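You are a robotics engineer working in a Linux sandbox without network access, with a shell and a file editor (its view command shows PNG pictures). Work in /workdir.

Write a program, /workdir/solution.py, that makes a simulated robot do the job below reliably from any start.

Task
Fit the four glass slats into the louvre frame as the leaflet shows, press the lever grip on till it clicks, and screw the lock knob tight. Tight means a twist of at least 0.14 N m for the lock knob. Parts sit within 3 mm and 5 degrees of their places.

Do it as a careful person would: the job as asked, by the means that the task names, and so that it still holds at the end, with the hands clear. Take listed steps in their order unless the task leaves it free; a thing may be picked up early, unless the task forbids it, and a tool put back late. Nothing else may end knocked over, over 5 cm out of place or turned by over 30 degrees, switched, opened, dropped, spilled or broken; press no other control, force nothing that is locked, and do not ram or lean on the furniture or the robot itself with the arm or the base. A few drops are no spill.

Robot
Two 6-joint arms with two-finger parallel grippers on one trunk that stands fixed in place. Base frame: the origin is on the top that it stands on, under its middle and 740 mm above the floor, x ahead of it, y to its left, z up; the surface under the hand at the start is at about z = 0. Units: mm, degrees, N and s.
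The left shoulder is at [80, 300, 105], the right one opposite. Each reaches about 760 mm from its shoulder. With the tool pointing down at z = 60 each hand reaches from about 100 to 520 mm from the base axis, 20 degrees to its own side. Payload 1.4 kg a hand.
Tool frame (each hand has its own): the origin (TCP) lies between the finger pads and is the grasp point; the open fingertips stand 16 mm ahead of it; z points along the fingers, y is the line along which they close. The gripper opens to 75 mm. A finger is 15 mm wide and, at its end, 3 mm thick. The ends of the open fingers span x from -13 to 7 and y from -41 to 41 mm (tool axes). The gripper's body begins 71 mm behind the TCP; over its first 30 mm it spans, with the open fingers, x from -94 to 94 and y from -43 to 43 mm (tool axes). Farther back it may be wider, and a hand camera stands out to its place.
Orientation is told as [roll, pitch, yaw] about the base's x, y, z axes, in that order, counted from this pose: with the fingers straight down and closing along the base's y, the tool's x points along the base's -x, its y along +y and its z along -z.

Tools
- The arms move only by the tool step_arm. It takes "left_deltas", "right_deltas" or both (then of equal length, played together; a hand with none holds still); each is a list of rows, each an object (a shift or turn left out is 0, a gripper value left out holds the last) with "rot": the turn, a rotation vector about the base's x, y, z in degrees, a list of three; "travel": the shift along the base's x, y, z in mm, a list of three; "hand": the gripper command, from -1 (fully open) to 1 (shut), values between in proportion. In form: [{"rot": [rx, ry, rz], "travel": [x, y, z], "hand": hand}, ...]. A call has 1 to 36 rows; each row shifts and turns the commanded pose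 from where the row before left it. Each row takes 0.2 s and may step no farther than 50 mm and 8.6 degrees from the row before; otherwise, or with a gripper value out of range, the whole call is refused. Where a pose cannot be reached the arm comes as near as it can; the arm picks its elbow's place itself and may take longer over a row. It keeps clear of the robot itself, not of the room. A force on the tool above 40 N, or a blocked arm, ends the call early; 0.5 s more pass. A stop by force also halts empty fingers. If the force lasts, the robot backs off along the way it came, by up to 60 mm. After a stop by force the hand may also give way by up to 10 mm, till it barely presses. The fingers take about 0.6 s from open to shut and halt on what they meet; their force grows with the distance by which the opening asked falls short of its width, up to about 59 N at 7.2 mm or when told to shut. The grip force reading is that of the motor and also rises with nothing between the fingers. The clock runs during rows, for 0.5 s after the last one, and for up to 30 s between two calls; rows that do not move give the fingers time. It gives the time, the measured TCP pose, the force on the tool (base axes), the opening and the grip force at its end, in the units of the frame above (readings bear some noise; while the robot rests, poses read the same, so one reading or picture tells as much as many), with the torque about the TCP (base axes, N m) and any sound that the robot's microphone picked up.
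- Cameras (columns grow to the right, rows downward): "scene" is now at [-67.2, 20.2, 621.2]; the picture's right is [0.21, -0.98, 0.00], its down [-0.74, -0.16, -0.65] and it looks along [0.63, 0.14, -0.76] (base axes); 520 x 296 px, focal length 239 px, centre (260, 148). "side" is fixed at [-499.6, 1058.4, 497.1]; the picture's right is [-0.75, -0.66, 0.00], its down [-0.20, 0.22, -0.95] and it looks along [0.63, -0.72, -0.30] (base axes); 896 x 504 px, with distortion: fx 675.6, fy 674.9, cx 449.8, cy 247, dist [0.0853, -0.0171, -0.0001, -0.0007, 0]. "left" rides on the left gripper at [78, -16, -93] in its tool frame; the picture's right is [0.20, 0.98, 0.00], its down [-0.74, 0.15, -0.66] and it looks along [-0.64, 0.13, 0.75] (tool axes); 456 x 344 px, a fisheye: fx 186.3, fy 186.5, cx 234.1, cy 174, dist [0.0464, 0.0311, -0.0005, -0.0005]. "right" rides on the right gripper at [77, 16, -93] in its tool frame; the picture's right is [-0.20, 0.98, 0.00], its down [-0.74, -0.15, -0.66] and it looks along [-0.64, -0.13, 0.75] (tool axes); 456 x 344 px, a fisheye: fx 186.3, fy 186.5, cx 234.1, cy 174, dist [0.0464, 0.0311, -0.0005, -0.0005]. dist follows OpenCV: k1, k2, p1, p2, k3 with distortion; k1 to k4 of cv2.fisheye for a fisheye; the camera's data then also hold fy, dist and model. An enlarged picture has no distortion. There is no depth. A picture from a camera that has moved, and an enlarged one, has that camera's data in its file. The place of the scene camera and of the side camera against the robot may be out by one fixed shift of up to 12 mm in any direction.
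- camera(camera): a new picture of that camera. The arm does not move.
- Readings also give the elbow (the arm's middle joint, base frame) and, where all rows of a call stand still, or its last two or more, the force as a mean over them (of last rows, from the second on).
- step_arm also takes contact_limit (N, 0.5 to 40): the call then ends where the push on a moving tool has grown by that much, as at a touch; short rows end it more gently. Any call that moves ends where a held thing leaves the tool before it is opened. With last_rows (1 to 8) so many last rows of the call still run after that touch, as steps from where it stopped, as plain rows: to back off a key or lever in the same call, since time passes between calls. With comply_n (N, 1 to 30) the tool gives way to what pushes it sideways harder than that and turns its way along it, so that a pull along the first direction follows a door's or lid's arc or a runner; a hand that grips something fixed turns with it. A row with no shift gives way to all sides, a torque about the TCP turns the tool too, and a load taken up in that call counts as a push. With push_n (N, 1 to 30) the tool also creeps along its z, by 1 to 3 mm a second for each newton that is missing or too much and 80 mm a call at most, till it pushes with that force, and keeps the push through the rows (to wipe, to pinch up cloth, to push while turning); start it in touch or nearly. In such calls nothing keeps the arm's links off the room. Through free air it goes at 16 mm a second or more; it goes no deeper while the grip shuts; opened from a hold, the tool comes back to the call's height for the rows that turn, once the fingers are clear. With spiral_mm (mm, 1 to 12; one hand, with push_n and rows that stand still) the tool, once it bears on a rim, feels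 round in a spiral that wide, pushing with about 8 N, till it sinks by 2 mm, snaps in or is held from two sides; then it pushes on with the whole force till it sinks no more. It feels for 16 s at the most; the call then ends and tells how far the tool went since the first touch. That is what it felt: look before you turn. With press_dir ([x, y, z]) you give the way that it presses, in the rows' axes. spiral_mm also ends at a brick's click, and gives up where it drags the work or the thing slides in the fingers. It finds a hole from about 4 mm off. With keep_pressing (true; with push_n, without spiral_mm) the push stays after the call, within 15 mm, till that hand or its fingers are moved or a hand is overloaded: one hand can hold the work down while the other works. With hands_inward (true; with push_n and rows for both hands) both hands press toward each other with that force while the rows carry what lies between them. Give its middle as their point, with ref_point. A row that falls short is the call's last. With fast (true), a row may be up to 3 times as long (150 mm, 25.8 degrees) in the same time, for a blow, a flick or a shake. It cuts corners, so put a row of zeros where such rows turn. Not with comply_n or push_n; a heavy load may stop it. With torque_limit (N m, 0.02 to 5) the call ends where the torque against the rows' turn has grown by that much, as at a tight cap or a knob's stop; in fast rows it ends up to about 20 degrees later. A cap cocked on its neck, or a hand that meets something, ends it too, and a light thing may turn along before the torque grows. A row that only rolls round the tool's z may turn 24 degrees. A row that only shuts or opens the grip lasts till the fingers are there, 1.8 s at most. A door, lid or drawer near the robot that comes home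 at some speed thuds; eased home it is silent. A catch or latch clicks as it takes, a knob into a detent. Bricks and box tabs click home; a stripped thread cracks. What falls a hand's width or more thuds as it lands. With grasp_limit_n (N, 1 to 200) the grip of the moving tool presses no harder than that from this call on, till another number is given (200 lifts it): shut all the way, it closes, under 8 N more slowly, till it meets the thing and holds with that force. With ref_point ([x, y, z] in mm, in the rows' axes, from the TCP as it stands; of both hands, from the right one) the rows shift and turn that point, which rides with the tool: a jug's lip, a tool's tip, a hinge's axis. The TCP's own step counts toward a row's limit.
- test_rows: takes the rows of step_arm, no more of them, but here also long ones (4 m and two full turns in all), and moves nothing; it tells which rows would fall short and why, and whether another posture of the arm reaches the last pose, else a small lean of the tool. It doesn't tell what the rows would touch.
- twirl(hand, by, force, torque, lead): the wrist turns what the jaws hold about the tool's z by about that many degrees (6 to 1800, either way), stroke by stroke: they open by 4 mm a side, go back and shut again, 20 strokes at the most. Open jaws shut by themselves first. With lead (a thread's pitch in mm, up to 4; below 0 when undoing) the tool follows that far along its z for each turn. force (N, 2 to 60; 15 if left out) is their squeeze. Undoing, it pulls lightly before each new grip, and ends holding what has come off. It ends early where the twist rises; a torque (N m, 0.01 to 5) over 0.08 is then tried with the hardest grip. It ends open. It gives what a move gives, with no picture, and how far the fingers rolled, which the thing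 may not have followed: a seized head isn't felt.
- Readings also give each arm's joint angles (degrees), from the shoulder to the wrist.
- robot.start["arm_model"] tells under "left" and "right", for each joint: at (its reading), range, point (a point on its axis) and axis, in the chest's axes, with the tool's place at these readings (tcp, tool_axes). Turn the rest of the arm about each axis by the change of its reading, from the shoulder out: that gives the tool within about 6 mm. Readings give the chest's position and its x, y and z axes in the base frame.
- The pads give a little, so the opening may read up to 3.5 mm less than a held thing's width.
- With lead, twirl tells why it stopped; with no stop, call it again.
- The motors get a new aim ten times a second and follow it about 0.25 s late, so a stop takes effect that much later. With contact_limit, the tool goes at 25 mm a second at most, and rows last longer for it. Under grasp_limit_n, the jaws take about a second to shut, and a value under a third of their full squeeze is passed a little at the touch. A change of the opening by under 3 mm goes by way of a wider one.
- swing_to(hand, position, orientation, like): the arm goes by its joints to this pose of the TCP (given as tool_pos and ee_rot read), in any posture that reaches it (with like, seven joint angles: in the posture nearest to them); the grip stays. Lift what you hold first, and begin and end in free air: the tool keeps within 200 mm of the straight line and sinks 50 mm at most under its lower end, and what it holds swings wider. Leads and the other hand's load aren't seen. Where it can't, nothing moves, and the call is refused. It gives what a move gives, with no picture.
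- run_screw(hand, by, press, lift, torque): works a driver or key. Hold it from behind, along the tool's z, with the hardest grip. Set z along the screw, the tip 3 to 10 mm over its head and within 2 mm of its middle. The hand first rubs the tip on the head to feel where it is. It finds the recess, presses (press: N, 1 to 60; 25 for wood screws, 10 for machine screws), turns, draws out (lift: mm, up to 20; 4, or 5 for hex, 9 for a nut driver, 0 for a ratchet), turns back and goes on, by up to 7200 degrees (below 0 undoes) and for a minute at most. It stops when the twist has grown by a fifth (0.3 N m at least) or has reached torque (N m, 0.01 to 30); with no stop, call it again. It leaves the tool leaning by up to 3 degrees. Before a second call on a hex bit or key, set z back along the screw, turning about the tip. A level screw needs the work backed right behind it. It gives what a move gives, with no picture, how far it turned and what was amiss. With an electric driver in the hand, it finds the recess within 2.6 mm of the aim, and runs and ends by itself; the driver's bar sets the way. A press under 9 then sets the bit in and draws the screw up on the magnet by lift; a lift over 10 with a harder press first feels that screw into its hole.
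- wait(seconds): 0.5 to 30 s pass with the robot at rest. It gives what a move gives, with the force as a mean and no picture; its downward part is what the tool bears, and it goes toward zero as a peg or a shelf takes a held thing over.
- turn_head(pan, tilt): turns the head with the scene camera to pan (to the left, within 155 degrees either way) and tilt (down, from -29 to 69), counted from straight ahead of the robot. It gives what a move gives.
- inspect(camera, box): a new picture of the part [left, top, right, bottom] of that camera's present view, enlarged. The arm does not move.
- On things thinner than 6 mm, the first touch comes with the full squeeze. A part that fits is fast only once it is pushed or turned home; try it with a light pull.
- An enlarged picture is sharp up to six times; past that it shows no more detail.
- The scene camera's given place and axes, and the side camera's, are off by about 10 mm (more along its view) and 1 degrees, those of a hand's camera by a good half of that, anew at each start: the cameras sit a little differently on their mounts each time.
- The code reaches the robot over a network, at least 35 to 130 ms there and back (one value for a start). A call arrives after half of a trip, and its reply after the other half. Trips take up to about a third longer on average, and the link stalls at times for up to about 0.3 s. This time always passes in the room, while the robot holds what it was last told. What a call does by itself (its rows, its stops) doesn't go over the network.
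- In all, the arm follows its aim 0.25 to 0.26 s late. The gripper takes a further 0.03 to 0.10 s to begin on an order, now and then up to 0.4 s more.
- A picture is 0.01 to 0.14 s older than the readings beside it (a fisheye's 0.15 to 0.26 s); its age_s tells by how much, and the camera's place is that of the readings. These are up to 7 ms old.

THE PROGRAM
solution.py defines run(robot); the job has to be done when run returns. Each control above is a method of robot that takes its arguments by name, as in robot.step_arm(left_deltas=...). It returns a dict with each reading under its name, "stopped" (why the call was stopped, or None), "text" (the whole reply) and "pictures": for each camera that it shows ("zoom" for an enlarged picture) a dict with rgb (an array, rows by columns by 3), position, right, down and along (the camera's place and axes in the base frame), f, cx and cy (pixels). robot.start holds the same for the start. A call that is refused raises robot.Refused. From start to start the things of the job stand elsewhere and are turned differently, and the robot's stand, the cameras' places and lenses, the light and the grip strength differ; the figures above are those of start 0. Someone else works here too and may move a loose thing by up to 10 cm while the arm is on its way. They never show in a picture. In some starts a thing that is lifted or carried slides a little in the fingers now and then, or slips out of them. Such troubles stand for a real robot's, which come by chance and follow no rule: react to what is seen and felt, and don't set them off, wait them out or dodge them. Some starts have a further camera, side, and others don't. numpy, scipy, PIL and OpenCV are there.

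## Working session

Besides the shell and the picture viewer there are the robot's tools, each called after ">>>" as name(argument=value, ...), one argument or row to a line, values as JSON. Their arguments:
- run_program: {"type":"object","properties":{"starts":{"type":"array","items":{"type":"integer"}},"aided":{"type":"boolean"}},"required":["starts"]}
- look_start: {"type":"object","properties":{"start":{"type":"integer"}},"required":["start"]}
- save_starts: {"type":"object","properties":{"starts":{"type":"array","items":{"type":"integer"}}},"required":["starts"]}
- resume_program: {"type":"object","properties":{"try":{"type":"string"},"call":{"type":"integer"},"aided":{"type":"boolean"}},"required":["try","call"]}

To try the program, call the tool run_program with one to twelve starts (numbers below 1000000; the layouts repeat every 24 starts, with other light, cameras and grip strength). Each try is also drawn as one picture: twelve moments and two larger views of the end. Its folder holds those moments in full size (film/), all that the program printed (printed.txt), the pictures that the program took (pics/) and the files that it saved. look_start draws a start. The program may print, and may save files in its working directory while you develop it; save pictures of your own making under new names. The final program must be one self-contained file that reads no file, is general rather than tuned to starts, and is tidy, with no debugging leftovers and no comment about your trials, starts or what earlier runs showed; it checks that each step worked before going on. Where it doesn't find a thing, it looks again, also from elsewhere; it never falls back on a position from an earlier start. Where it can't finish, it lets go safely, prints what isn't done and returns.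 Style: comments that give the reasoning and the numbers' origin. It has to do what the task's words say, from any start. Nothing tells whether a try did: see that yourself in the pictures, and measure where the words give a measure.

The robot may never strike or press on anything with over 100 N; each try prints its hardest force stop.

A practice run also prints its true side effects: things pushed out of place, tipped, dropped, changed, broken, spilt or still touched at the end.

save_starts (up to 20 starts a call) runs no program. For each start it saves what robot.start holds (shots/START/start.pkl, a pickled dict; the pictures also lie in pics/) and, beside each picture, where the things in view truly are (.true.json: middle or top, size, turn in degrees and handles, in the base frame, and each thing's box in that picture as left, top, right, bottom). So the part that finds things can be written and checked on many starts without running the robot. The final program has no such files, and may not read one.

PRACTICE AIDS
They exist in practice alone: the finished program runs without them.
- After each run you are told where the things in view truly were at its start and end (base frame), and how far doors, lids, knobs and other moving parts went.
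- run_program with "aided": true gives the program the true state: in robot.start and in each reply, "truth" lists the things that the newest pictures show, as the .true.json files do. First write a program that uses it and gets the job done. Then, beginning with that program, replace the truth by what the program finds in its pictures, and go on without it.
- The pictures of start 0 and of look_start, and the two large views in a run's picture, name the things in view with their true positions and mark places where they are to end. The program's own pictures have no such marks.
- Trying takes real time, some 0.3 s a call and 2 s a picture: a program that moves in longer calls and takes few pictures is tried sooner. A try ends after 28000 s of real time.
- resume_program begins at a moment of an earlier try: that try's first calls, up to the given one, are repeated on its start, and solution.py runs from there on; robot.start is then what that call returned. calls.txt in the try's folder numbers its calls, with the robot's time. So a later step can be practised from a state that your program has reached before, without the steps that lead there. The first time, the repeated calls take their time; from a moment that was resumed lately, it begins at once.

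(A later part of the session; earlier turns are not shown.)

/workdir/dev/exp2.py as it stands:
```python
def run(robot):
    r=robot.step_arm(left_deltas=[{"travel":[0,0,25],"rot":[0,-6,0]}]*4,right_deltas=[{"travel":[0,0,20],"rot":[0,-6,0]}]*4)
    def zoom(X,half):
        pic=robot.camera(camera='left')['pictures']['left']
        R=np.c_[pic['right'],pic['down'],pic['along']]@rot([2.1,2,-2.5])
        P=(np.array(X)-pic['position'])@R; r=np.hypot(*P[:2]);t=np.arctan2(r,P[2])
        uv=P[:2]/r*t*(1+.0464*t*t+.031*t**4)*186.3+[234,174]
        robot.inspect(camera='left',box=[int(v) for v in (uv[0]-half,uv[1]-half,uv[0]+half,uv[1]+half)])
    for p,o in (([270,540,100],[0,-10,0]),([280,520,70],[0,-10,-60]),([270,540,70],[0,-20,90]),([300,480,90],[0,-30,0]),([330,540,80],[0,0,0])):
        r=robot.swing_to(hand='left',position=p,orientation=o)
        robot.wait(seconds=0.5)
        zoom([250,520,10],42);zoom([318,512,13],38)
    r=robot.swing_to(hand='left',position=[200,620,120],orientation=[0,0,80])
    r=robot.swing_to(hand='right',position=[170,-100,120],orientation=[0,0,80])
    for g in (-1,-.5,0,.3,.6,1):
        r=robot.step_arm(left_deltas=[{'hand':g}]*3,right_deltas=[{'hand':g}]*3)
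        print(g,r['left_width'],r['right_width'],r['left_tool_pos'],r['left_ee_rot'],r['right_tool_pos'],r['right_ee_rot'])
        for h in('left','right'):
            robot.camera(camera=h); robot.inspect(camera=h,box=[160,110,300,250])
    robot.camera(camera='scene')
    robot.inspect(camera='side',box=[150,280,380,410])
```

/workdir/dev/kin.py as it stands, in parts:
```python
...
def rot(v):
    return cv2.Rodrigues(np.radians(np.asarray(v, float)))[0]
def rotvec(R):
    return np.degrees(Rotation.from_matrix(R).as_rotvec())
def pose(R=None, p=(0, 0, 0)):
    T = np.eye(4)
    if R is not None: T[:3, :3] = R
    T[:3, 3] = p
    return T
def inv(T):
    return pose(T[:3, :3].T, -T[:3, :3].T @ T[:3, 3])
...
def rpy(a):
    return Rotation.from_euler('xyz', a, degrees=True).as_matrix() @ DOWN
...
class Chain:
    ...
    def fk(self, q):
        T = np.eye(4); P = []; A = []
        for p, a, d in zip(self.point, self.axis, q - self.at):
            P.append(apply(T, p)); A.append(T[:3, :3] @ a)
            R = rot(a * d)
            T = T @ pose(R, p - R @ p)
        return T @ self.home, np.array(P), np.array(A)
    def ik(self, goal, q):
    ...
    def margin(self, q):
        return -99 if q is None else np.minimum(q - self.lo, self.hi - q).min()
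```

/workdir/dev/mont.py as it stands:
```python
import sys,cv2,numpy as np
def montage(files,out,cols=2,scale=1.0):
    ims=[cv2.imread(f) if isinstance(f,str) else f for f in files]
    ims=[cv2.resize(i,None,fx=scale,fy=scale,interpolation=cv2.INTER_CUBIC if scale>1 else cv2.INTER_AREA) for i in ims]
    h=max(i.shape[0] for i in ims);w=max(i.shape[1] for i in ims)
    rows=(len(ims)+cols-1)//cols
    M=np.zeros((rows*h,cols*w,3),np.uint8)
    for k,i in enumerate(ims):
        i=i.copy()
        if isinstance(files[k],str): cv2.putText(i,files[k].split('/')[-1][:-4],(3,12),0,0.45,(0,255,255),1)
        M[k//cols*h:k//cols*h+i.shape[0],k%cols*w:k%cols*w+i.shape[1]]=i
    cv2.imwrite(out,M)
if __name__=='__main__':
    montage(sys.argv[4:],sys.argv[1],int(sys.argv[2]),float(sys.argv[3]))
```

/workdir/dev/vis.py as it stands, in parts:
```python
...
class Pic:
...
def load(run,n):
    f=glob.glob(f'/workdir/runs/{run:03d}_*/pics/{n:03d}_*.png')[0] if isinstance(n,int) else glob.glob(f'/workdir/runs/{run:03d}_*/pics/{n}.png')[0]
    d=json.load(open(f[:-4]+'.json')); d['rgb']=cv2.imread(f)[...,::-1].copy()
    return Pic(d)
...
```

>>> run_program(
  starts=[0],
)

```text
start 0: the program crashed; ended at 14 s after 29 calls; force stops 0; side effects: none; picture: runs/006_start0/film.png
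truly, at the start (base frame, mm): glass slat middle [365.0, -60.0, 62.0], turned -90.0 degrees; glass slat middle [365.0, -103.0, 62.0], turned -90.0 degrees; glass slat middle [365.0, -146.0, 62.0], turned -90.0 degrees; glass slat middle [365.0, -189.0, 62.0], turned -90.0 degrees; lever grip middle [250.0, 520.0, 10.0], turned 179.0 degrees; lock knob middle [318.0, 512.0, 13.0], turned -46.0 degrees; louvre frame middle [365.0, 190.0, 68.0], turned -90.0 degrees; louvre work board middle [385.0, 140.0, 17.0], turned -90.0 degrees; louvre leaflet middle [679.0, 128.0, 133.0], turned -92.0 degrees; stove work board middle [425.0, -240.0, -239.0], turned 0.0 degrees; canoe work board middle [425.0, 140.0, -189.0], turned 0.0 degrees; tambi press work board middle [425.0, 520.0, -235.0], turned 0.0 degrees; pot support middle [180.0, -190.0, -231.0], turned 0.0 degrees
truly, at the end (base frame, mm): glass slat middle [365.0, -60.0, 62.0], turned -90.0 degrees; glass slat middle [365.0, -103.0, 62.0], turned -90.0 degrees; glass slat middle [365.0, -146.0, 62.0], turned -90.0 degrees; glass slat middle [365.0, -189.0, 62.0], turned -90.0 degrees; lever grip middle [250.0, 520.0, 10.0], turned 179.0 degrees; lock knob middle [318.0, 512.0, 13.0], turned -46.0 degrees; tambi press work board middle [425.0, 520.0, -235.0], turned 0.0 degrees; louvre frame middle [365.0, 190.0, 68.0], turned -90.0 degrees; louvre work board middle [385.0, 140.0, 17.0], turned -90.0 degrees; stove work board middle [425.0, -240.0, -239.0], turned 0.0 degrees
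Traceback (most recent call last):
  File "solution.py", line 70, in run
    zoom([250,520,10],42);zoom([318,512,13],38)
    ~~~~^^^^^^^^^^^^^^^^^
  File "solution.py", line 66, in zoom
    robot.inspect(camera='left',box=[int(v) for v in (uv[0]-half,uv[1]-half,uv[0]+half,uv[1]+half)])
    ~~~~~~~~~~~~~^^^^^^^^^^^^^^^^^^^^^^^^^^^^^^^^^^^^^^^^^^^^^^^^^^^^^^^^^^^^^^^^^^^^^^^^^^^^^^^^^^^
Refused: -1 is not a number from 0 to 344
```

```bash
cd /workdir; P=runs/006_start0/pics; python3 dev/mont.py /tmp/a.png 4 0.9 $P/*_zoom.png; python3 - <<'E'
s=open('/workdir/dev/exp2.py').read()
a=s.index("    for p,o in");b=s.index("    r=robot.swing_to(hand='left',position=[200")
open('/workdir/solution.py','w').write(open('/workdir/dev/kin.py').read()+s[:a]+s[b:])
E
```

```text
(no output)
```

View /tmp/a.png

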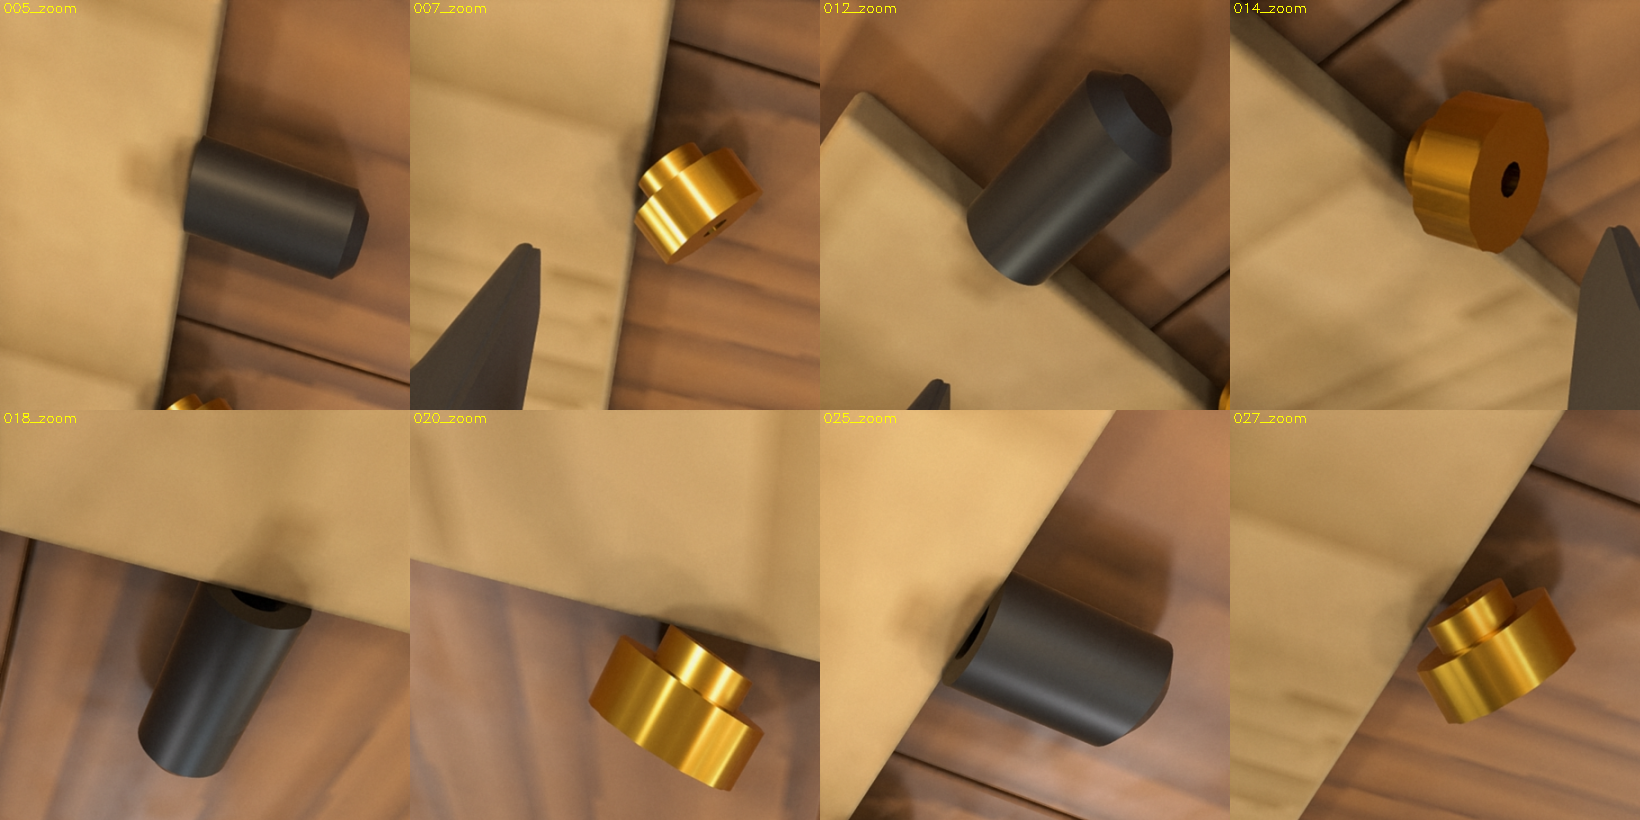

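>>> run_program(
  starts=[0],
  aided=true,
)

```text
start 0: the program ran to its end; ended at 14 s after 35 calls; force stops 0; side effects: none; picture: runs/007_start0/film.png
truly, at the start (base frame, mm): glass slat middle [365.0, -60.0, 62.0], turned -90.0 degrees; glass slat middle [365.0, -103.0, 62.0], turned -90.0 degrees; glass slat middle [365.0, -146.0, 62.0], turned -90.0 degrees; glass slat middle [365.0, -189.0, 62.0], turned -90.0 degrees; lever grip middle [250.0, 520.0, 10.0], turned 179.0 degrees; lock knob middle [318.0, 512.0, 13.0], turned -46.0 degrees; louvre frame middle [365.0, 190.0, 68.0], turned -90.0 degrees; louvre work board middle [385.0, 140.0, 17.0], turned -90.0 degrees; louvre leaflet middle [679.0, 128.0, 133.0], turned -92.0 degrees; stove work board middle [425.0, -240.0, -239.0], turned 0.0 degrees; canoe work board middle [425.0, 140.0, -189.0], turned 0.0 degrees; tambi press work board middle [425.0, 520.0, -235.0], turned 0.0 degrees; pot support middle [180.0, -190.0, -231.0], turned 0.0 degrees
truly, at the end (base frame, mm): glass slat middle [365.0, -60.0, 62.0], turned -90.0 degrees; glass slat middle [365.0, -103.0, 62.0], turned -90.0 degrees; glass slat middle [365.0, -146.0, 62.0], turned -90.0 degrees; glass slat middle [365.0, -189.0, 62.0], turned -90.0 degrees; lever grip middle [250.0, 520.0, 10.0], turned 179.0 degrees; lock knob middle [318.0, 512.0, 13.0], turned -46.0 degrees; louvre work board middle [385.0, 140.0, 17.0], turned -90.0 degrees; louvre frame middle [365.0, 190.0, 68.0], turned -90.0 degrees; pot support middle [180.0, -190.0, -231.0], turned 0.0 degrees; cross boom middle [120.0, 70.0, -231.0], turned 90.0 degrees; tambi press work board middle [425.0, 520.0, -235.0],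 turned 0.0 degrees
-1 75.0 75.0 [197.2, 620.4, 122.7] [0.2, -0.7, 79.7] [170.8, -95.1, 118.4] [0.5, -0.3, 79.4]
-0.5 56.0 56.0 [197.6, 620.8, 122.7] [0.1, -0.8, 79.8] [170.7, -95.2, 118.9] [0.3, -0.3, 79.6]
0 38.0 38.0 [197.6, 620.6, 122.7] [0.1, -0.8, 79.8] [170.7, -95.4, 118.8] [0.4, -0.3, 79.5]
0.3 26.0 26.0 [197.4, 620.6, 122.7] [0.1, -0.7, 79.8] [170.6, -95.4, 118.7] [0.4, -0.3, 79.6]
0.6 15.0 15.0 [197.9, 620.8, 122.7] [0.1, -0.8, 79.8] [170.7, -95.5, 118.7] [0.4, -0.3, 79.6]
1 0.0 0.0 [197.9, 620.5, 122.7] [0.1, -0.8, 79.8] [170.5, -95.5, 118.7] [0.4, -0.3, 79.6]
```

```bash
cd /workdir; P=runs/007_start0/pics; ls $P/*.png | xargs -n1 basename | tr '\n' ' '; python3 dev/mont.py /tmp/a.png 4 1 $P/005_left.png $P/006_zoom.png $P/021_zoom.png $P/031_zoom.png $P/030_left.png $P/008_zoom.png $P/023_zoom.png $P/033_zoom.png; cat $P/006_zoom.json
```

```text
000_left.png 000_right.png 000_scene.png 000_side.png 006_left.png 007_zoom.png 008_right.png 009_zoom.png 011_left.png 012_zoom.png 013_right.png 014_zoom.png 016_left.png 017_zoom.png 018_right.png 019_zoom.png 021_left.png 022_zoom.png 023_right.png 024_zoom.png 027_left.png 028_zoom.png 029_right.png 030_zoom.png 032_left.png 033_zoom.png 034_right.png 035_zoom.png 036_scene.png 037_zoom.png [ WARN:0@0.009] global loadsave.cpp:275 findDecoder imread_('runs/007_start0/pics/005_left.png'): can't open/read file: check file path/integrity
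[ WARN:0@0.010] global loadsave.cpp:275 findDecoder imread_('runs/007_start0/pics/006_zoom.png'): can't open/read file: check file path/integrity
[ WARN:0@0.010] global loadsave.cpp:275 findDecoder imread_('runs/007_start0/pics/021_zoom.png'): can't open/read file: check file path/integrity
[ WARN:0@0.010] global loadsave.cpp:275 findDecoder imread_('runs/007_start0/pics/031_zoom.png'): can't open/read file: check file path/integrity
[ WARN:0@0.010] global loadsave.cpp:275 findDecoder imread_('runs/007_start0/pics/030_left.png'): can't open/read file: check file path/integrity
[ WARN:0@0.010] global loadsave.cpp:275 findDecoder imread_('runs/007_start0/pics/008_zoom.png'): can't open/read file: check file path/integrity
[ WARN:0@0.010] global loadsave.cpp:275 findDecoder imread_('runs/007_start0/pics/023_zoom.png'): can't open/read file: check file path/integrity
Traceback (most recent call last):
  File "/workdir/dev/mont.py", line 14, in <module>
    montage(sys.argv[4:],sys.argv[1],int(sys.argv[2]),float(sys.argv[3]))
    ~~~~~~~^^^^^^^^^^^^^^^^^^^^^^^^^^^^^^^^^^^^^^^^^^^^^^^^^^^^^^^^^^^^^^
  File "/workdir/dev/mont.py", line 4, in montage
    ims=[cv2.resize(i,None,fx=scale,fy=scale,interpolation=cv2.INTER_CUBIC if scale>1 else cv2.INTER_AREA) for i in ims]
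         ~~~~~~~~~~^^^^^^^^^^^^^^^^^^^^^^^^^^^^^^^^^^^^^^^^^^^^^^^^^^^^^^^^^^^^^^^^^^^^^^^^^^^^^^^^^^^^^^^
cv2.error: OpenCV(4.12.0) /io/opencv/modules/imgproc/src/resize.cpp:4208: error: (-215:Assertion failed) !ssize.empty() in function 'resize'

cat: runs/007_start0/pics/006_zoom.json: No such file or directory
```

View /tmp/a.png

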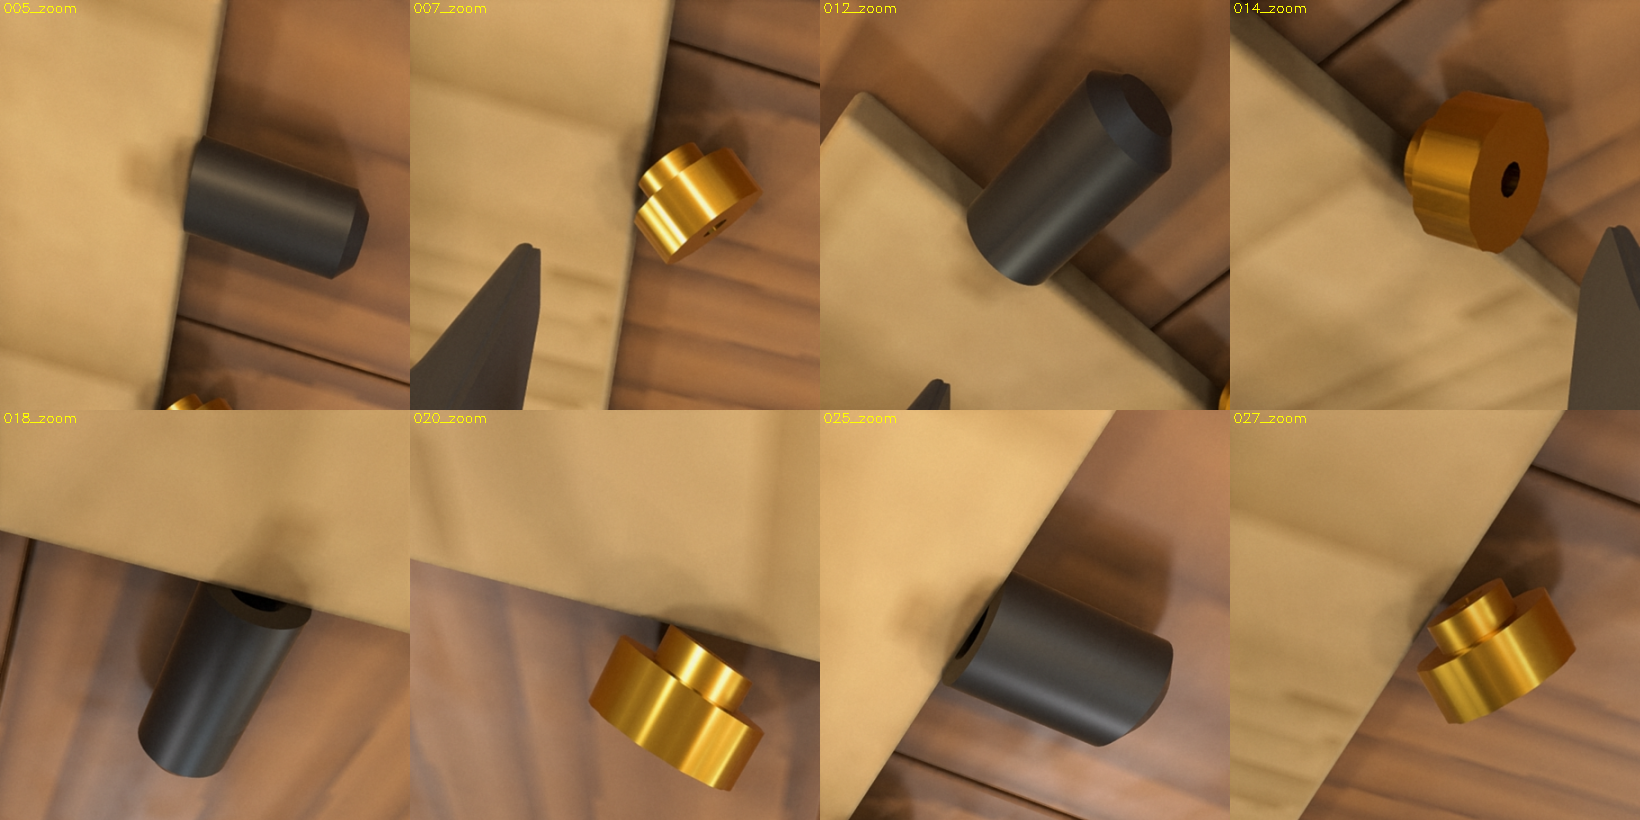

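```bash
cd /workdir; P=runs/007_start0/pics; python3 dev/mont.py /tmp/a.png 4 0.9 $P/007_zoom.png $P/017_zoom.png $P/033_zoom.png $P/032_left.png $P/009_zoom.png $P/019_zoom.png $P/035_zoom.png $P/034_right.png; cat $P/007_zoom.json
cd dev; python3 - <<'E'
from vis import *
import pickle
out=[]
for h in('left','right'):
    ims=[];L=[]
    for s in range(26):
        d=pickle.load(open(f'../shots/{s}/start.pkl','rb'));p=Pic(d['pictures'][h]);ims.append(p.rgb[...,::-1])
        T=inv(pose(rpy(d[h+'_ee_rot']),d[h+'_tool_pos']))@p.T;L.append(np.r_[T[:3,3],rotvec(T[:3,:3]),p.f,p.c,p.dist])
    print(np.mean(L,0),np.std(L,0))
    out.append(np.clip(np.mean(ims,0)*1.4,0,255).astype(np.uint8))
a=cv2.imread('/tmp/a.png');b=cv2.resize(np.hstack(out),None,fx=1.79,fy=1.79)[200:]
M=np.zeros((a.shape[0]+b.shape[0],a.shape[1],3),np.uint8);M[:a.shape[0]]=a;M[a.shape[0]:,:b.shape[1]]=b;cv2.imwrite('/tmp/a.png',M)
E
```

```text
{"position": [198.7, 540.4, 215.0], "right": [-0.9997, -0.0242, 0.0001], "down": [-0.018, 0.7447, 0.6672], "along": [-0.0162, 0.667, -0.7449], "f": 554.4, "cx": 242.2, "cy": 206.7, "age_s": 0.182}[ 77.48 -16.01 -92.99 -34.36 -27.95  74.69 186.3  186.5  234.1  174.     0.05   0.03  -0.    -0.  ] [0.58 0.38 0.37 0.06 0.06 0.06 0.   0.   0.   0.   0.   0.   0.   0.  ]
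[ 77.44  16.02 -94.06 -29.52 -36.24  96.82 186.3  186.5  234.1  174.     0.05   0.03  -0.    -0.  ] [0.25 0.3  0.24 0.06 0.06 0.06 0.   0.   0.   0.   0.   0.   0.   0.  ]
```

View /tmp/a.png

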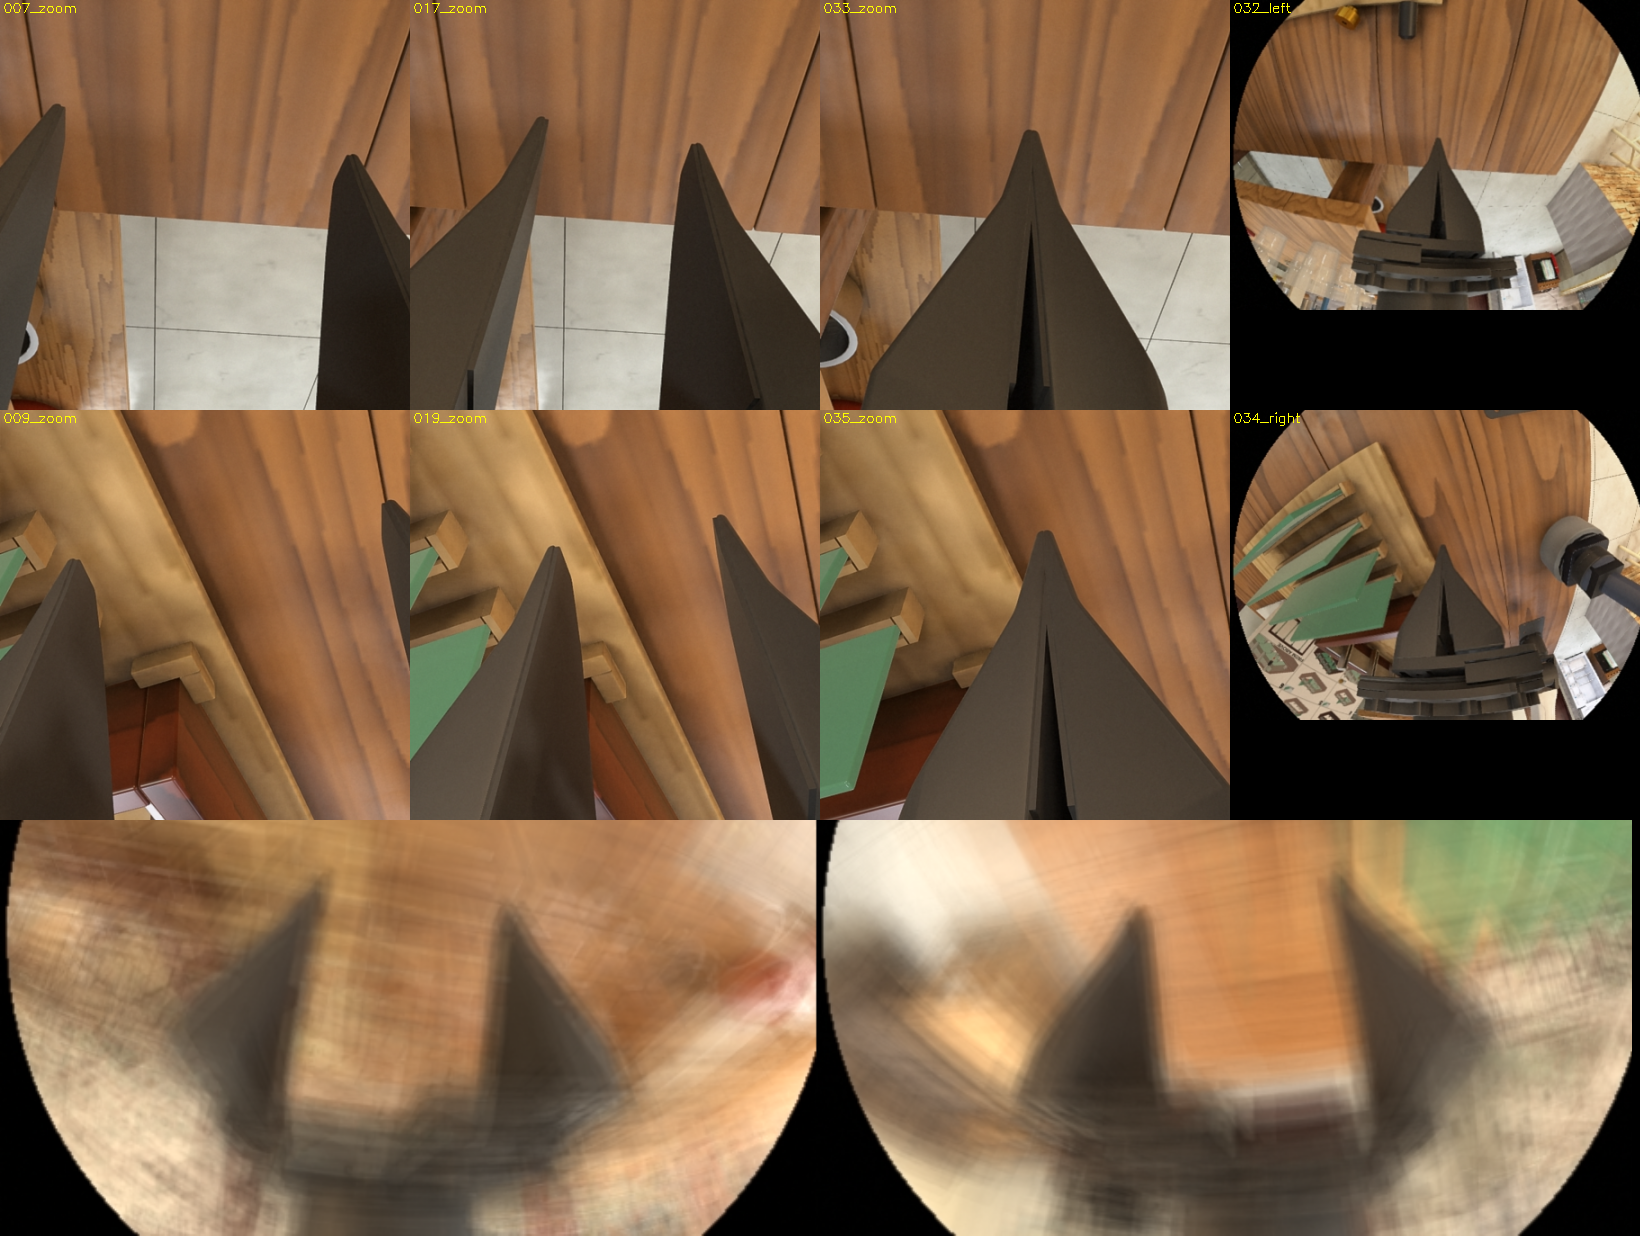

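```bash
cd /workdir; cat > dev/exp3.py <<'E'
import pickle
class A:
    def __init__(s,robot,h):
        s.robot=robot;s.h=h;s.c=Chain(robot.start['arm_model'][h],np.array(robot.start['chest position']));s.take(robot.start);s.cmd=s.T.copy()
    def take(s,r):
        s.r=r;s.T=pose(rpy(r[s.h+'_ee_rot']),r[s.h+'_tool_pos']);s.qr=np.array(r[s.h+'_joint angles'])[Chain.USED];s.q=s.c.ik(s.T,s.qr)
    def play(s,Ts,**k):
        rows=[]
        for T in Ts:
            rows.append({'travel':(T[:3,3]-s.cmd[:3,3]).tolist(),'rot':rotvec(T[:3,:3]@s.cmd[:3,:3].T).tolist()});s.cmd=T
        for i in range(0,len(rows),36):
            s.take(s.robot.step_arm(**{s.h+'_deltas':rows[i:i+36]},**k))
            if s.r['stopped'] or 'reach' in s.r['text']: print('!!',s.r['stopped'],[l for l in s.r['text'].split('\n') if 'reach' in l])
    def go(s,G):
        v=rotvec(G[:3,:3]@s.cmd[:3,:3].T);d=G[:3,3]-s.cmd[:3,3];n=int(max(np.linalg.norm(v)/5,np.linalg.norm(d)/25))+2
        s.play([pose(rot(v*t)@s.cmd[:3,:3],s.cmd[:3,3]+d*t) for t in (1-np.cos(np.pi*np.arange(1,n+1)/n))/2])
def run(robot):
    rng=np.random.default_rng(0)
    F=np.array([t for t in robot.start['truth'] if t['name']=='louvre frame'][0]['centre'])*[1,1,0]
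    L,R=A(robot,'left'),A(robot,'right');log={'F':F,'start':{k:v for k,v in robot.start.items() if k!='pictures'},'obs':[],'fing':[],'dith':[],'scene':[]}
    for a,sg in((L,1),(R,-1)):
        a.go(pose(rpy([0,-20,0]),[*a.T[:2,3],185]))
        a.go(pose(rpy([0,0,sg*70]),[150,sg*520,140]) if sg>0 else pose(rpy([0,0,-20]),[220,-400,140]))
        for g in(-1,0,1):
            a.take(robot.step_arm(**{a.h+'_deltas':[{'hand':g}]*2}))
            log['fing'].append((a.h,a.r[a.h+'_width'],a.T,robot.inspect(camera=a.h,box=[134,90,334,270])['pictures']['zoom']))
        robot.step_arm(**{a.h+'_deltas':[{'hand':.3}]})
    robot.turn_head(pan=14,tilt=52)
    log['scene'].append(robot.camera(camera='scene')['pictures']['scene'])
    log['scene'].append(robot.inspect(camera='scene',box=[130,74,390,222])['pictures']['zoom'])
    for a,n in((L,14),(R,8)):
        home=a.cmd.copy();a.go(pose(rpy([0,-20,0]),[*(a.T[:2,3]+[100,0]),190]));k=0
        while k<n:
            y=rng.uniform(-200,200) if a is L else rng.uniform(-380,-40)
            G=pose(rpy([rng.uniform(-8,8),rng.uniform(-35,-5),rng.uniform(-30,30)-y*.15]),F+[rng.uniform(-110,0),y,rng.uniform(170,210)])
            if a.c.margin(a.c.ik(G,a.q))<8: continue
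            k+=1;q0=a.q;a.go(G);a.take(robot.wait(seconds=.5))
            log['obs'].append((a.h,a.qr,a.T,q0,a.r,robot.camera(camera=a.h)['pictures'][a.h]))
        if a is L:
            a.go(pose(rpy([0,-25,0]),[350,200,200]))
            for name,amp,n,hold in(('plain',0,1,1),('a',1,12,1),('b',1,8,2),('c',2,16,1),('d',1.5,30,1),('e',1.3,16,2)):
                for t in range(6):
                    G=pose(rpy(rng.uniform(-2,2,3)+[0,-25,0]),rng.uniform(-8,8,3)+[350,200,200]);q=a.c.ik(G,a.q)
                    Ts=[G]
                    for i in range(n): Ts+=[a.c.fk(q+amp*(-1)**i*(1-i/n)*np.array([.5,1,1,1,1,1]))[0]]*hold
                    a.play(Ts+[G]);log['dith'].append((name,a.q-q,a.T[:3,3]-G[:3,3],rotvec(a.T[:3,:3]@G[:3,:3].T),a.r['left_ft_force']))
            a.go(pose(rpy([0,-20,40]),[250,500,190]));a.go(home)
    pickle.dump(log,open('log.pkl','wb'))
E
cat dev/kin.py dev/exp3.py > solution.py
```

```text
(no output)
```

>>> run_program(
  starts=[1,4,5,11],
  aided=true,
)

```text
start 1: the program crashed; ended at 125 s after 84 calls; force stops 0; side effects: none; picture: runs/008_start1/film.png
truly, at the start (base frame, mm): glass slat middle [365.0, -60.0, 62.0], turned -90.0 degrees; glass slat middle [365.0, -103.0, 62.0], turned -90.0 degrees; glass slat middle [365.0, -146.0, 62.0], turned -90.0 degrees; glass slat middle [365.0, -189.0, 62.0], turned -90.0 degrees; lever grip middle [381.0, 444.0, 32.0], turned -115.0 degrees; lock knob middle [437.0, 516.0, 13.0], turned -179.0 degrees; press barrel middle [275.0, 550.0, -200.0], turned 0.0 degrees; press lid middle [165.0, 560.0, -229.0], turned 0.0 degrees; louvre frame middle [365.0, 190.0, 68.0], turned -90.0 degrees; press stand middle [425.0, 510.0, -215.0], turned 0.0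 degrees; tambi press work board middle [425.0, 520.0, -235.0], turned 0.0 degrees; louvre work board middle [385.0, 140.0, 17.0], turned -90.0 degrees
truly, at the end (base frame, mm): glass slat middle [365.0, -60.0, 62.0], turned -90.0 degrees; glass slat middle [365.0, -103.0, 62.0], turned -90.0 degrees; glass slat middle [365.0, -146.0, 62.0], turned -90.0 degrees; glass slat middle [365.0, -189.0, 62.0], turned -90.0 degrees; lever grip middle [381.0, 444.0, 32.0], turned -115.0 degrees; lock knob middle [437.0, 516.0, 13.0], turned -179.0 degrees; louvre frame middle [365.0, 190.0, 68.0], turned -90.0 degrees; louvre work board middle [385.0, 140.0, 17.0], turned -90.0 degrees; louvre leaflet middle [686.0, 122.0, 133.0], turned -90.0 degrees
Traceback (most recent call last):
  File "solution.py", line 104, in run
    a.play(Ts+[G]);log['dith'].append((name,a.q-q,a.T[:3,3]-G[:3,3],rotvec(a.T[:3,:3]@G[:3,:3].T),a.r['left_ft_force']))
    ~~~~~~^^^^^^^^
  File "solution.py", line 70, in play
    s.take(s.robot.step_arm(**{s.h+'_deltas':rows[i:i+36]},**k))
           ~~~~~~~~~~~~~~~~^^^^^^^^^^^^^^^^^^^^^^^^^^^^^^^^^^^^
Refused: row 3 steps farther than a row can; nothing moved

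start 4: the program crashed; ended at 126 s after 84 calls; force stops 0; side effects: none; picture: runs/008_start4/film.png
truly, at the start (base frame, mm): glass slat middle [315.0, 40.0, 62.0], turned -90.0 degrees; glass slat middle [315.0, -3.0, 62.0], turned -90.0 degrees; glass slat middle [315.0, -46.0, 62.0], turned -90.0 degrees; glass slat middle [315.0, -89.0, 62.0], turned -90.0 degrees; lever grip middle [195.0, 564.0, 32.0], turned 35.0 degrees; lock knob middle [338.0, 521.0, 21.0], turned -21.0 degrees; louvre frame middle [315.0, 290.0, 68.0], turned -90.0 degrees; louvre work board middle [335.0, 240.0, 17.0], turned -90.0 degrees; louvre leaflet middle [625.0, 259.0, 133.0], turned -89.0 degrees
truly, at the end (base frame, mm): glass slat middle [315.0, 40.0, 62.0], turned -90.0 degrees; glass slat middle [315.0, -3.0, 62.0], turned -90.0 degrees; glass slat middle [315.0, -46.0, 62.0], turned -90.0 degrees; glass slat middle [315.0, -89.0, 62.0], turned -90.0 degrees; lever grip middle [195.0, 564.0, 32.0], turned 35.0 degrees; lock knob middle [338.0, 521.0, 21.0], turned -21.0 degrees; louvre frame middle [315.0, 290.0, 68.0], turned -90.0 degrees; louvre work board middle [335.0, 240.0, 17.0], turned -90.0 degrees; louvre leaflet middle [625.0, 259.0, 133.0], turned -89.0 degrees
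Traceback (most recent call last):
  File "solution.py", line 104, in run
    a.play(Ts+[G]);log['dith'].append((name,a.q-q,a.T[:3,3]-G[:3,3],rotvec(a.T[:3,:3]@G[:3,:3].T),a.r['left_ft_force']))
    ~~~~~~^^^^^^^^
  File "solution.py", line 70, in play
    s.take(s.robot.step_arm(**{s.h+'_deltas':rows[i:i+36]},**k))
           ~~~~~~~~~~~~~~~~^^^^^^^^^^^^^^^^^^^^^^^^^^^^^^^^^^^^
Refused: row 3 steps farther than a row can; nothing moved

start 5: the program crashed; ended at 126 s after 84 calls; force stops 0; side effects: none; picture: runs/008_start5/film.png
truly, at the start (base frame, mm): glass slat middle [365.0, -160.0, 62.0], turned -90.0 degrees; glass slat middle [365.0, -203.0, 62.0], turned -90.0 degrees; glass slat middle [365.0, -246.0, 62.0], turned -90.0 degrees; glass slat middle [365.0, -291.0, 62.0], turned -90.0 degrees; lever grip middle [338.0, 415.0, 20.0], turned 159.0 degrees; lock knob middle [277.0, 427.0, 9.0], turned 122.0 degrees; louvre work board middle [385.0, 40.0, 17.0], turned -90.0 degrees; louvre frame middle [365.0, 90.0, 68.0], turned -90.0 degrees; louvre leaflet middle [675.0, 64.0, 133.0], turned -91.0 degrees
truly, at the end (base frame, mm): glass slat middle [365.0, -160.0, 62.0], turned -90.0 degrees; glass slat middle [365.0, -203.0, 62.0], turned -90.0 degrees; glass slat middle [365.0, -246.0, 62.0], turned -90.0 degrees; glass slat middle [365.0, -289.0, 62.0], turned -90.0 degrees; lever grip middle [338.0, 415.0, 20.0], turned 159.0 degrees; lock knob middle [277.0, 427.0, 9.0], turned 122.0 degrees; louvre frame middle [365.0, 90.0, 68.0], turned -90.0 degrees; louvre work board middle [385.0, 40.0, 17.0], turned -90.0 degrees; louvre leaflet middle [675.0, 64.0, 133.0], turned -91.0 degrees
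Traceback (most recent call last):
  File "solution.py", line 104, in run
    a.play(Ts+[G]);log['dith'].append((name,a.q-q,a.T[:3,3]-G[:3,3],rotvec(a.T[:3,:3]@G[:3,:3].T),a.r['left_ft_force']))
    ~~~~~~^^^^^^^^
  File "solution.py", line 70, in play
    s.take(s.robot.step_arm(**{s.h+'_deltas':rows[i:i+36]},**k))
           ~~~~~~~~~~~~~~~~^^^^^^^^^^^^^^^^^^^^^^^^^^^^^^^^^^^^
Refused: row 3 steps farther than a row can; nothing moved

start 11: the program crashed; ended at 126 s after 84 calls; force stops 0; side effects: none; picture: runs/008_start11/film.png
truly, at the start (base frame, mm): glass slat middle [315.0, -160.0, 62.0], turned -90.0 degrees; glass slat middle [315.0, -203.0, 62.0], turned -90.0 degrees; glass slat middle [314.0, -246.0, 62.0], turned -90.0 degrees; glass slat middle [315.0, -288.0, 62.0], turned -90.0 degrees; lever grip middle [405.0, 418.0, 20.0], turned -179.0 degrees; lock knob middle [195.0, 355.0, 21.0], turned -49.0 degrees; louvre frame middle [315.0, 90.0, 68.0], turned -90.0 degrees; louvre work board middle [335.0, 40.0, 17.0], turned -90.0 degrees; louvre leaflet middle [615.0, 40.0, 133.0], turned -90.0 degrees
truly, at the end (base frame, mm): glass slat middle [315.0, -160.0, 62.0], turned -90.0 degrees; glass slat middle [315.0, -203.0, 62.0], turned -90.0 degrees; glass slat middle [314.0, -246.0, 62.0], turned -90.0 degrees; glass slat middle [315.0, -289.0, 62.0], turned -90.0 degrees; lever grip middle [405.0, 418.0, 20.0], turned -179.0 degrees; lock knob middle [195.0, 355.0, 21.0], turned -49.0 degrees; louvre frame middle [315.0, 90.0, 68.0], turned -90.0 degrees; louvre work board middle [335.0, 40.0, 17.0], turned -90.0 degrees; louvre leaflet middle [615.0, 40.0, 133.0], turned -90.0 degrees
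Traceback (most recent call last):
  File "solution.py", line 104, in run
    a.play(Ts+[G]);log['dith'].append((name,a.q-q,a.T[:3,3]-G[:3,3],rotvec(a.T[:3,:3]@G[:3,:3].T),a.r['left_ft_force']))
    ~~~~~~^^^^^^^^
  File "solution.py", line 70, in play
    s.take(s.robot.step_arm(**{s.h+'_deltas':rows[i:i+36]},**k))
           ~~~~~~~~~~~~~~~~^^^^^^^^^^^^^^^^^^^^^^^^^^^^^^^^^^^^
Refused: row 3 steps farther than a row can; nothing moved
```

```bash
cd /workdir; python3 - <<'E'
import pickle,glob,numpy as np
np.set_printoptions(precision=2,suppress=True,linewidth=200)
for f in sorted(glob.glob('runs/*/log.pkl')):
    d=pickle.load(open(f,'rb'))['dith'];print(f)
    for n in 'plain a b c d e'.split():
        x=np.array([np.concatenate(r[1:]) for r in d if r[0]==n]);print(n,'q sd',x[:,:6].std(0),'p',x[:,6:9].mean(0),x[:,6:9].std(0),'r',x[:,9:12].std(0),'F',x[:,12:].std(0))
E
```

```text
(no output)
```

```bash
cd /workdir; sed -i 's/np.array(\[.5,1,1,1,1,1\])/np.array([.5,1,-1,1,1,1])/' dev/exp3.py; cat dev/kin.py dev/exp3.py > solution.py
```

```text
(no output)
```

>>> run_program(
  starts=[2,10,14],
  aided=true,
)

```text
start 2: the program ran to its end; ended at 270 s after 128 calls; force stops 0; side effects: none; picture: runs/009_start2/film.png
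truly, at the start (base frame, mm): glass slat middle [365.0, -60.0, 62.0], turned -90.0 degrees; glass slat middle [365.0, -103.0, 62.0], turned -90.0 degrees; glass slat middle [365.0, -146.0, 62.0], turned -90.0 degrees; glass slat middle [365.0, -189.0, 62.0], turned -90.0 degrees; lever grip middle [311.0, 522.0, 20.0], turned 42.0 degrees; lock knob middle [286.0, 472.0, 21.0], turned 57.0 degrees; louvre frame middle [365.0, 190.0, 68.0], turned -90.0 degrees; tambi press work board middle [425.0, 520.0, -235.0], turned 0.0 degrees; louvre work board middle [385.0, 140.0, 17.0], turned -90.0 degrees
truly, at the end (base frame, mm): glass slat middle [365.0, -60.0, 62.0], turned -90.0 degrees; glass slat middle [365.0, -103.0, 62.0], turned -90.0 degrees; glass slat middle [365.0, -146.0, 62.0], turned -90.0 degrees; glass slat middle [365.0, -189.0, 62.0], turned -90.0 degrees; lever grip middle [311.0, 522.0, 20.0], turned 42.0 degrees; lock knob middle [286.0, 472.0, 21.0], turned 57.0 degrees; louvre work board middle [385.0, 140.0, 17.0], turned -90.0 degrees; louvre frame middle [365.0, 190.0, 68.0], turned -90.0 degrees; louvre leaflet middle [665.0, 140.0, 133.0], turned -90.0 degrees

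start 10: the program ran to its end; ended at 278 s after 128 calls; force stops 0; side effects: none; picture: runs/009_start10/film.png
truly, at the start (base frame, mm): glass slat middle [365.0, 40.0, 62.0], turned -90.0 degrees; glass slat middle [365.0, -3.0, 62.0], turned -90.0 degrees; glass slat middle [365.0, -46.0, 62.0], turned -90.0 degrees; glass slat middle [365.0, -89.0, 62.0], turned -90.0 degrees; lever grip middle [276.0, 622.0, 20.0], turned -42.0 degrees; lock knob middle [363.0, 635.0, 9.0], turned 121.0 degrees; louvre frame middle [365.0, 290.0, 68.0], turned -90.0 degrees; louvre work board middle [385.0, 240.0, 17.0], turned -90.0 degrees; louvre leaflet middle [677.0, 210.0, 133.0], turned -92.0 degrees
truly, at the end (base frame, mm): glass slat middle [365.0, 40.0, 62.0], turned -90.0 degrees; glass slat middle [365.0, -3.0, 62.0], turned -90.0 degrees; glass slat middle [365.0, -46.0, 62.0], turned -90.0 degrees; glass slat middle [365.0, -89.0, 62.0], turned -90.0 degrees; lever grip middle [276.0, 622.0, 20.0], turned -42.0 degrees; lock knob middle [363.0, 635.0, 9.0], turned 121.0 degrees; louvre work board middle [385.0, 240.0, 17.0], turned -90.0 degrees; louvre frame middle [365.0, 290.0, 68.0], turned -90.0 degrees; louvre leaflet middle [677.0, 210.0, 133.0], turned -92.0 degrees

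start 14: the program ran to its end; ended at 277 s after 128 calls; force stops 0; side effects: none; picture: runs/009_start14/film.png
truly, at the start (base frame, mm): glass slat middle [365.0, -160.0, 62.0], turned -90.0 degrees; glass slat middle [365.0, -203.0, 62.0], turned -90.0 degrees; glass slat middle [365.0, -246.0, 62.0], turned -90.0 degrees; glass slat middle [365.0, -289.0, 62.0], turned -90.0 degrees; lever grip middle [325.0, 325.0, 32.0], turned -33.0 degrees; lock knob middle [428.0, 444.0, 9.0], turned -34.0 degrees; louvre frame middle [365.0, 90.0, 68.0], turned -90.0 degrees; louvre work board middle [385.0, 40.0, 17.0], turned -90.0 degrees; louvre leaflet middle [676.0, 38.0, 133.0], turned -90.0 degrees; stove work board middle [425.0, -340.0, -239.0], turned 0.0 degrees
truly, at the end (base frame, mm): glass slat middle [365.0, -160.0, 62.0], turned -90.0 degrees; glass slat middle [365.0, -203.0, 62.0], turned -90.0 degrees; glass slat middle [365.0, -246.0, 62.0], turned -90.0 degrees; glass slat middle [365.0, -289.0, 62.0], turned -90.0 degrees; lever grip middle [325.0, 325.0, 32.0], turned -33.0 degrees; lock knob middle [428.0, 444.0, 9.0], turned -34.0 degrees; louvre work board middle [385.0, 40.0, 17.0], turned -90.0 degrees; louvre frame middle [365.0, 90.0, 68.0], turned -90.0 degrees; louvre leaflet middle [676.0, 38.0, 133.0], turned -90.0 degrees
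```

```bash
cd /workdir; python3 - <<'E'
import pickle,glob,numpy as np
np.set_printoptions(precision=2,suppress=True,linewidth=200)
for f in sorted(glob.glob('runs/*/log.pkl')):
    d=pickle.load(open(f,'rb'))['dith'];print(f)
    for n in 'plain a b c d e'.split():
        x=np.array([np.concatenate(r[1:]) for r in d if r[0]==n]);print(n,'q sd',x[:,:6].std(0),'p',x[:,6:9].mean(0),x[:,6:9].std(0),'r',x[:,9:12].std(0),'F',x[:,12:].std(0))
E
```

```text
runs/009_start10/log.pkl
plain q sd [0.31 0.92 1.07 0.96 0.4  0.51] p [-3.65  0.67 -1.  ] [2.9  1.46 3.16] r [0.42 0.84 0.46] F [2.04 0.4  1.71]
a q sd [0.15 0.44 0.22 0.36 0.24 0.27] p [-0.7   0.8  -0.53] [0.68 1.06 2.58] r [0.25 0.64 0.32] F [1.02 0.42 0.98]
b q sd [0.09 0.09 0.17 0.16 0.09 0.08] p [-1.79  0.06 -1.89] [0.39 0.55 0.59] r [0.05 0.12 0.11] F [0.9  0.6  1.02]
c q sd [0.11 0.05 0.1  0.14 0.05 0.06] p [-1.18  0.05 -2.27] [0.7  0.74 0.5 ] r [0.07 0.16 0.12] F [0.82 0.79 0.82]
d q sd [0.03 0.09 0.11 0.18 0.03 0.07] p [-2.7   0.72 -2.22] [0.59 0.33 0.49] r [0.06 0.13 0.04] F [1.22 0.76 0.95]
e q sd [0.08 0.09 0.18 0.17 0.07 0.13] p [-3.32  0.75 -1.81] [0.44 0.33 0.52] r [0.08 0.11 0.13] F [0.45 0.75 0.94]
runs/009_start14/log.pkl
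plain q sd [0.26 0.67 0.8  0.77 0.52 0.57] p [-0.49 -0.15 -1.14] [1.59 2.04 3.6 ] r [0.48 0.67 0.54] F [1.8  0.62 1.91]
a q sd [0.13 0.51 0.36 0.47 0.32 0.27] p [-0.19 -0.39 -0.35] [1.28 0.77 1.52] r [0.36 0.64 0.33] F [0.91 0.6  0.78]
b q sd [0.04 0.14 0.15 0.22 0.07 0.09] p [-0.15 -0.08 -1.37] [0.69 0.45 0.69] r [0.07 0.18 0.11] F [0.58 0.64 0.49]
c q sd [0.08 0.07 0.11 0.14 0.09 0.12] p [ 0.31 -0.48 -2.17] [0.93 0.3  0.55] r [0.08 0.18 0.13] F [0.73 0.35 0.86]
d q sd [0.08 0.18 0.23 0.22 0.09 0.12] p [ 0.78 -0.79 -2.5 ] [0.57 0.26 1.26] r [0.06 0.27 0.08] F [0.81 0.67 0.77]
e q sd [0.05 0.07 0.11 0.07 0.05 0.06] p [-0.09 -0.51 -2.39] [0.35 0.29 0.57] r [0.05 0.07 0.07] F [0.71 0.42 0.54]
runs/009_start2/log.pkl
plain q sd [0.33 0.53 0.7  0.6  0.58 0.56] p [ 0.55 -0.05 -1.93] [1.53 2.03 2.55] r [0.49 0.54 0.44] F [1.33 0.93 1.75]
a q sd [0.17 0.34 0.41 0.35 0.2  0.31] p [ 0.12 -0.38  0.56] [1.1  1.02 1.48] r [0.24 0.39 0.38] F [0.89 0.36 0.89]
b q sd [0.08 0.15 0.25 0.19 0.09 0.18] p [ 0.99  0.22 -1.66] [0.55 0.39 0.61] r [0.08 0.12 0.13] F [0.41 0.75 0.93]
c q sd [0.07 0.07 0.08 0.07 0.08 0.12] p [ 0.92 -0.03 -2.33] [0.33 0.27 0.2 ] r [0.03 0.04 0.1 ] F [0.41 0.32 0.6 ]
d q sd [0.08 0.19 0.16 0.24 0.1  0.11] p [ 0.58  0.14 -3.28] [0.81 0.47 0.65] r [0.14 0.27 0.09] F [0.65 0.82 0.57]
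e q sd [0.06 0.07 0.08 0.14 0.07 0.07] p [ 0.5   0.35 -2.93] [0.58 0.24 0.24] r [0.05 0.11 0.07] F [0.69 0.25 0.58]
```

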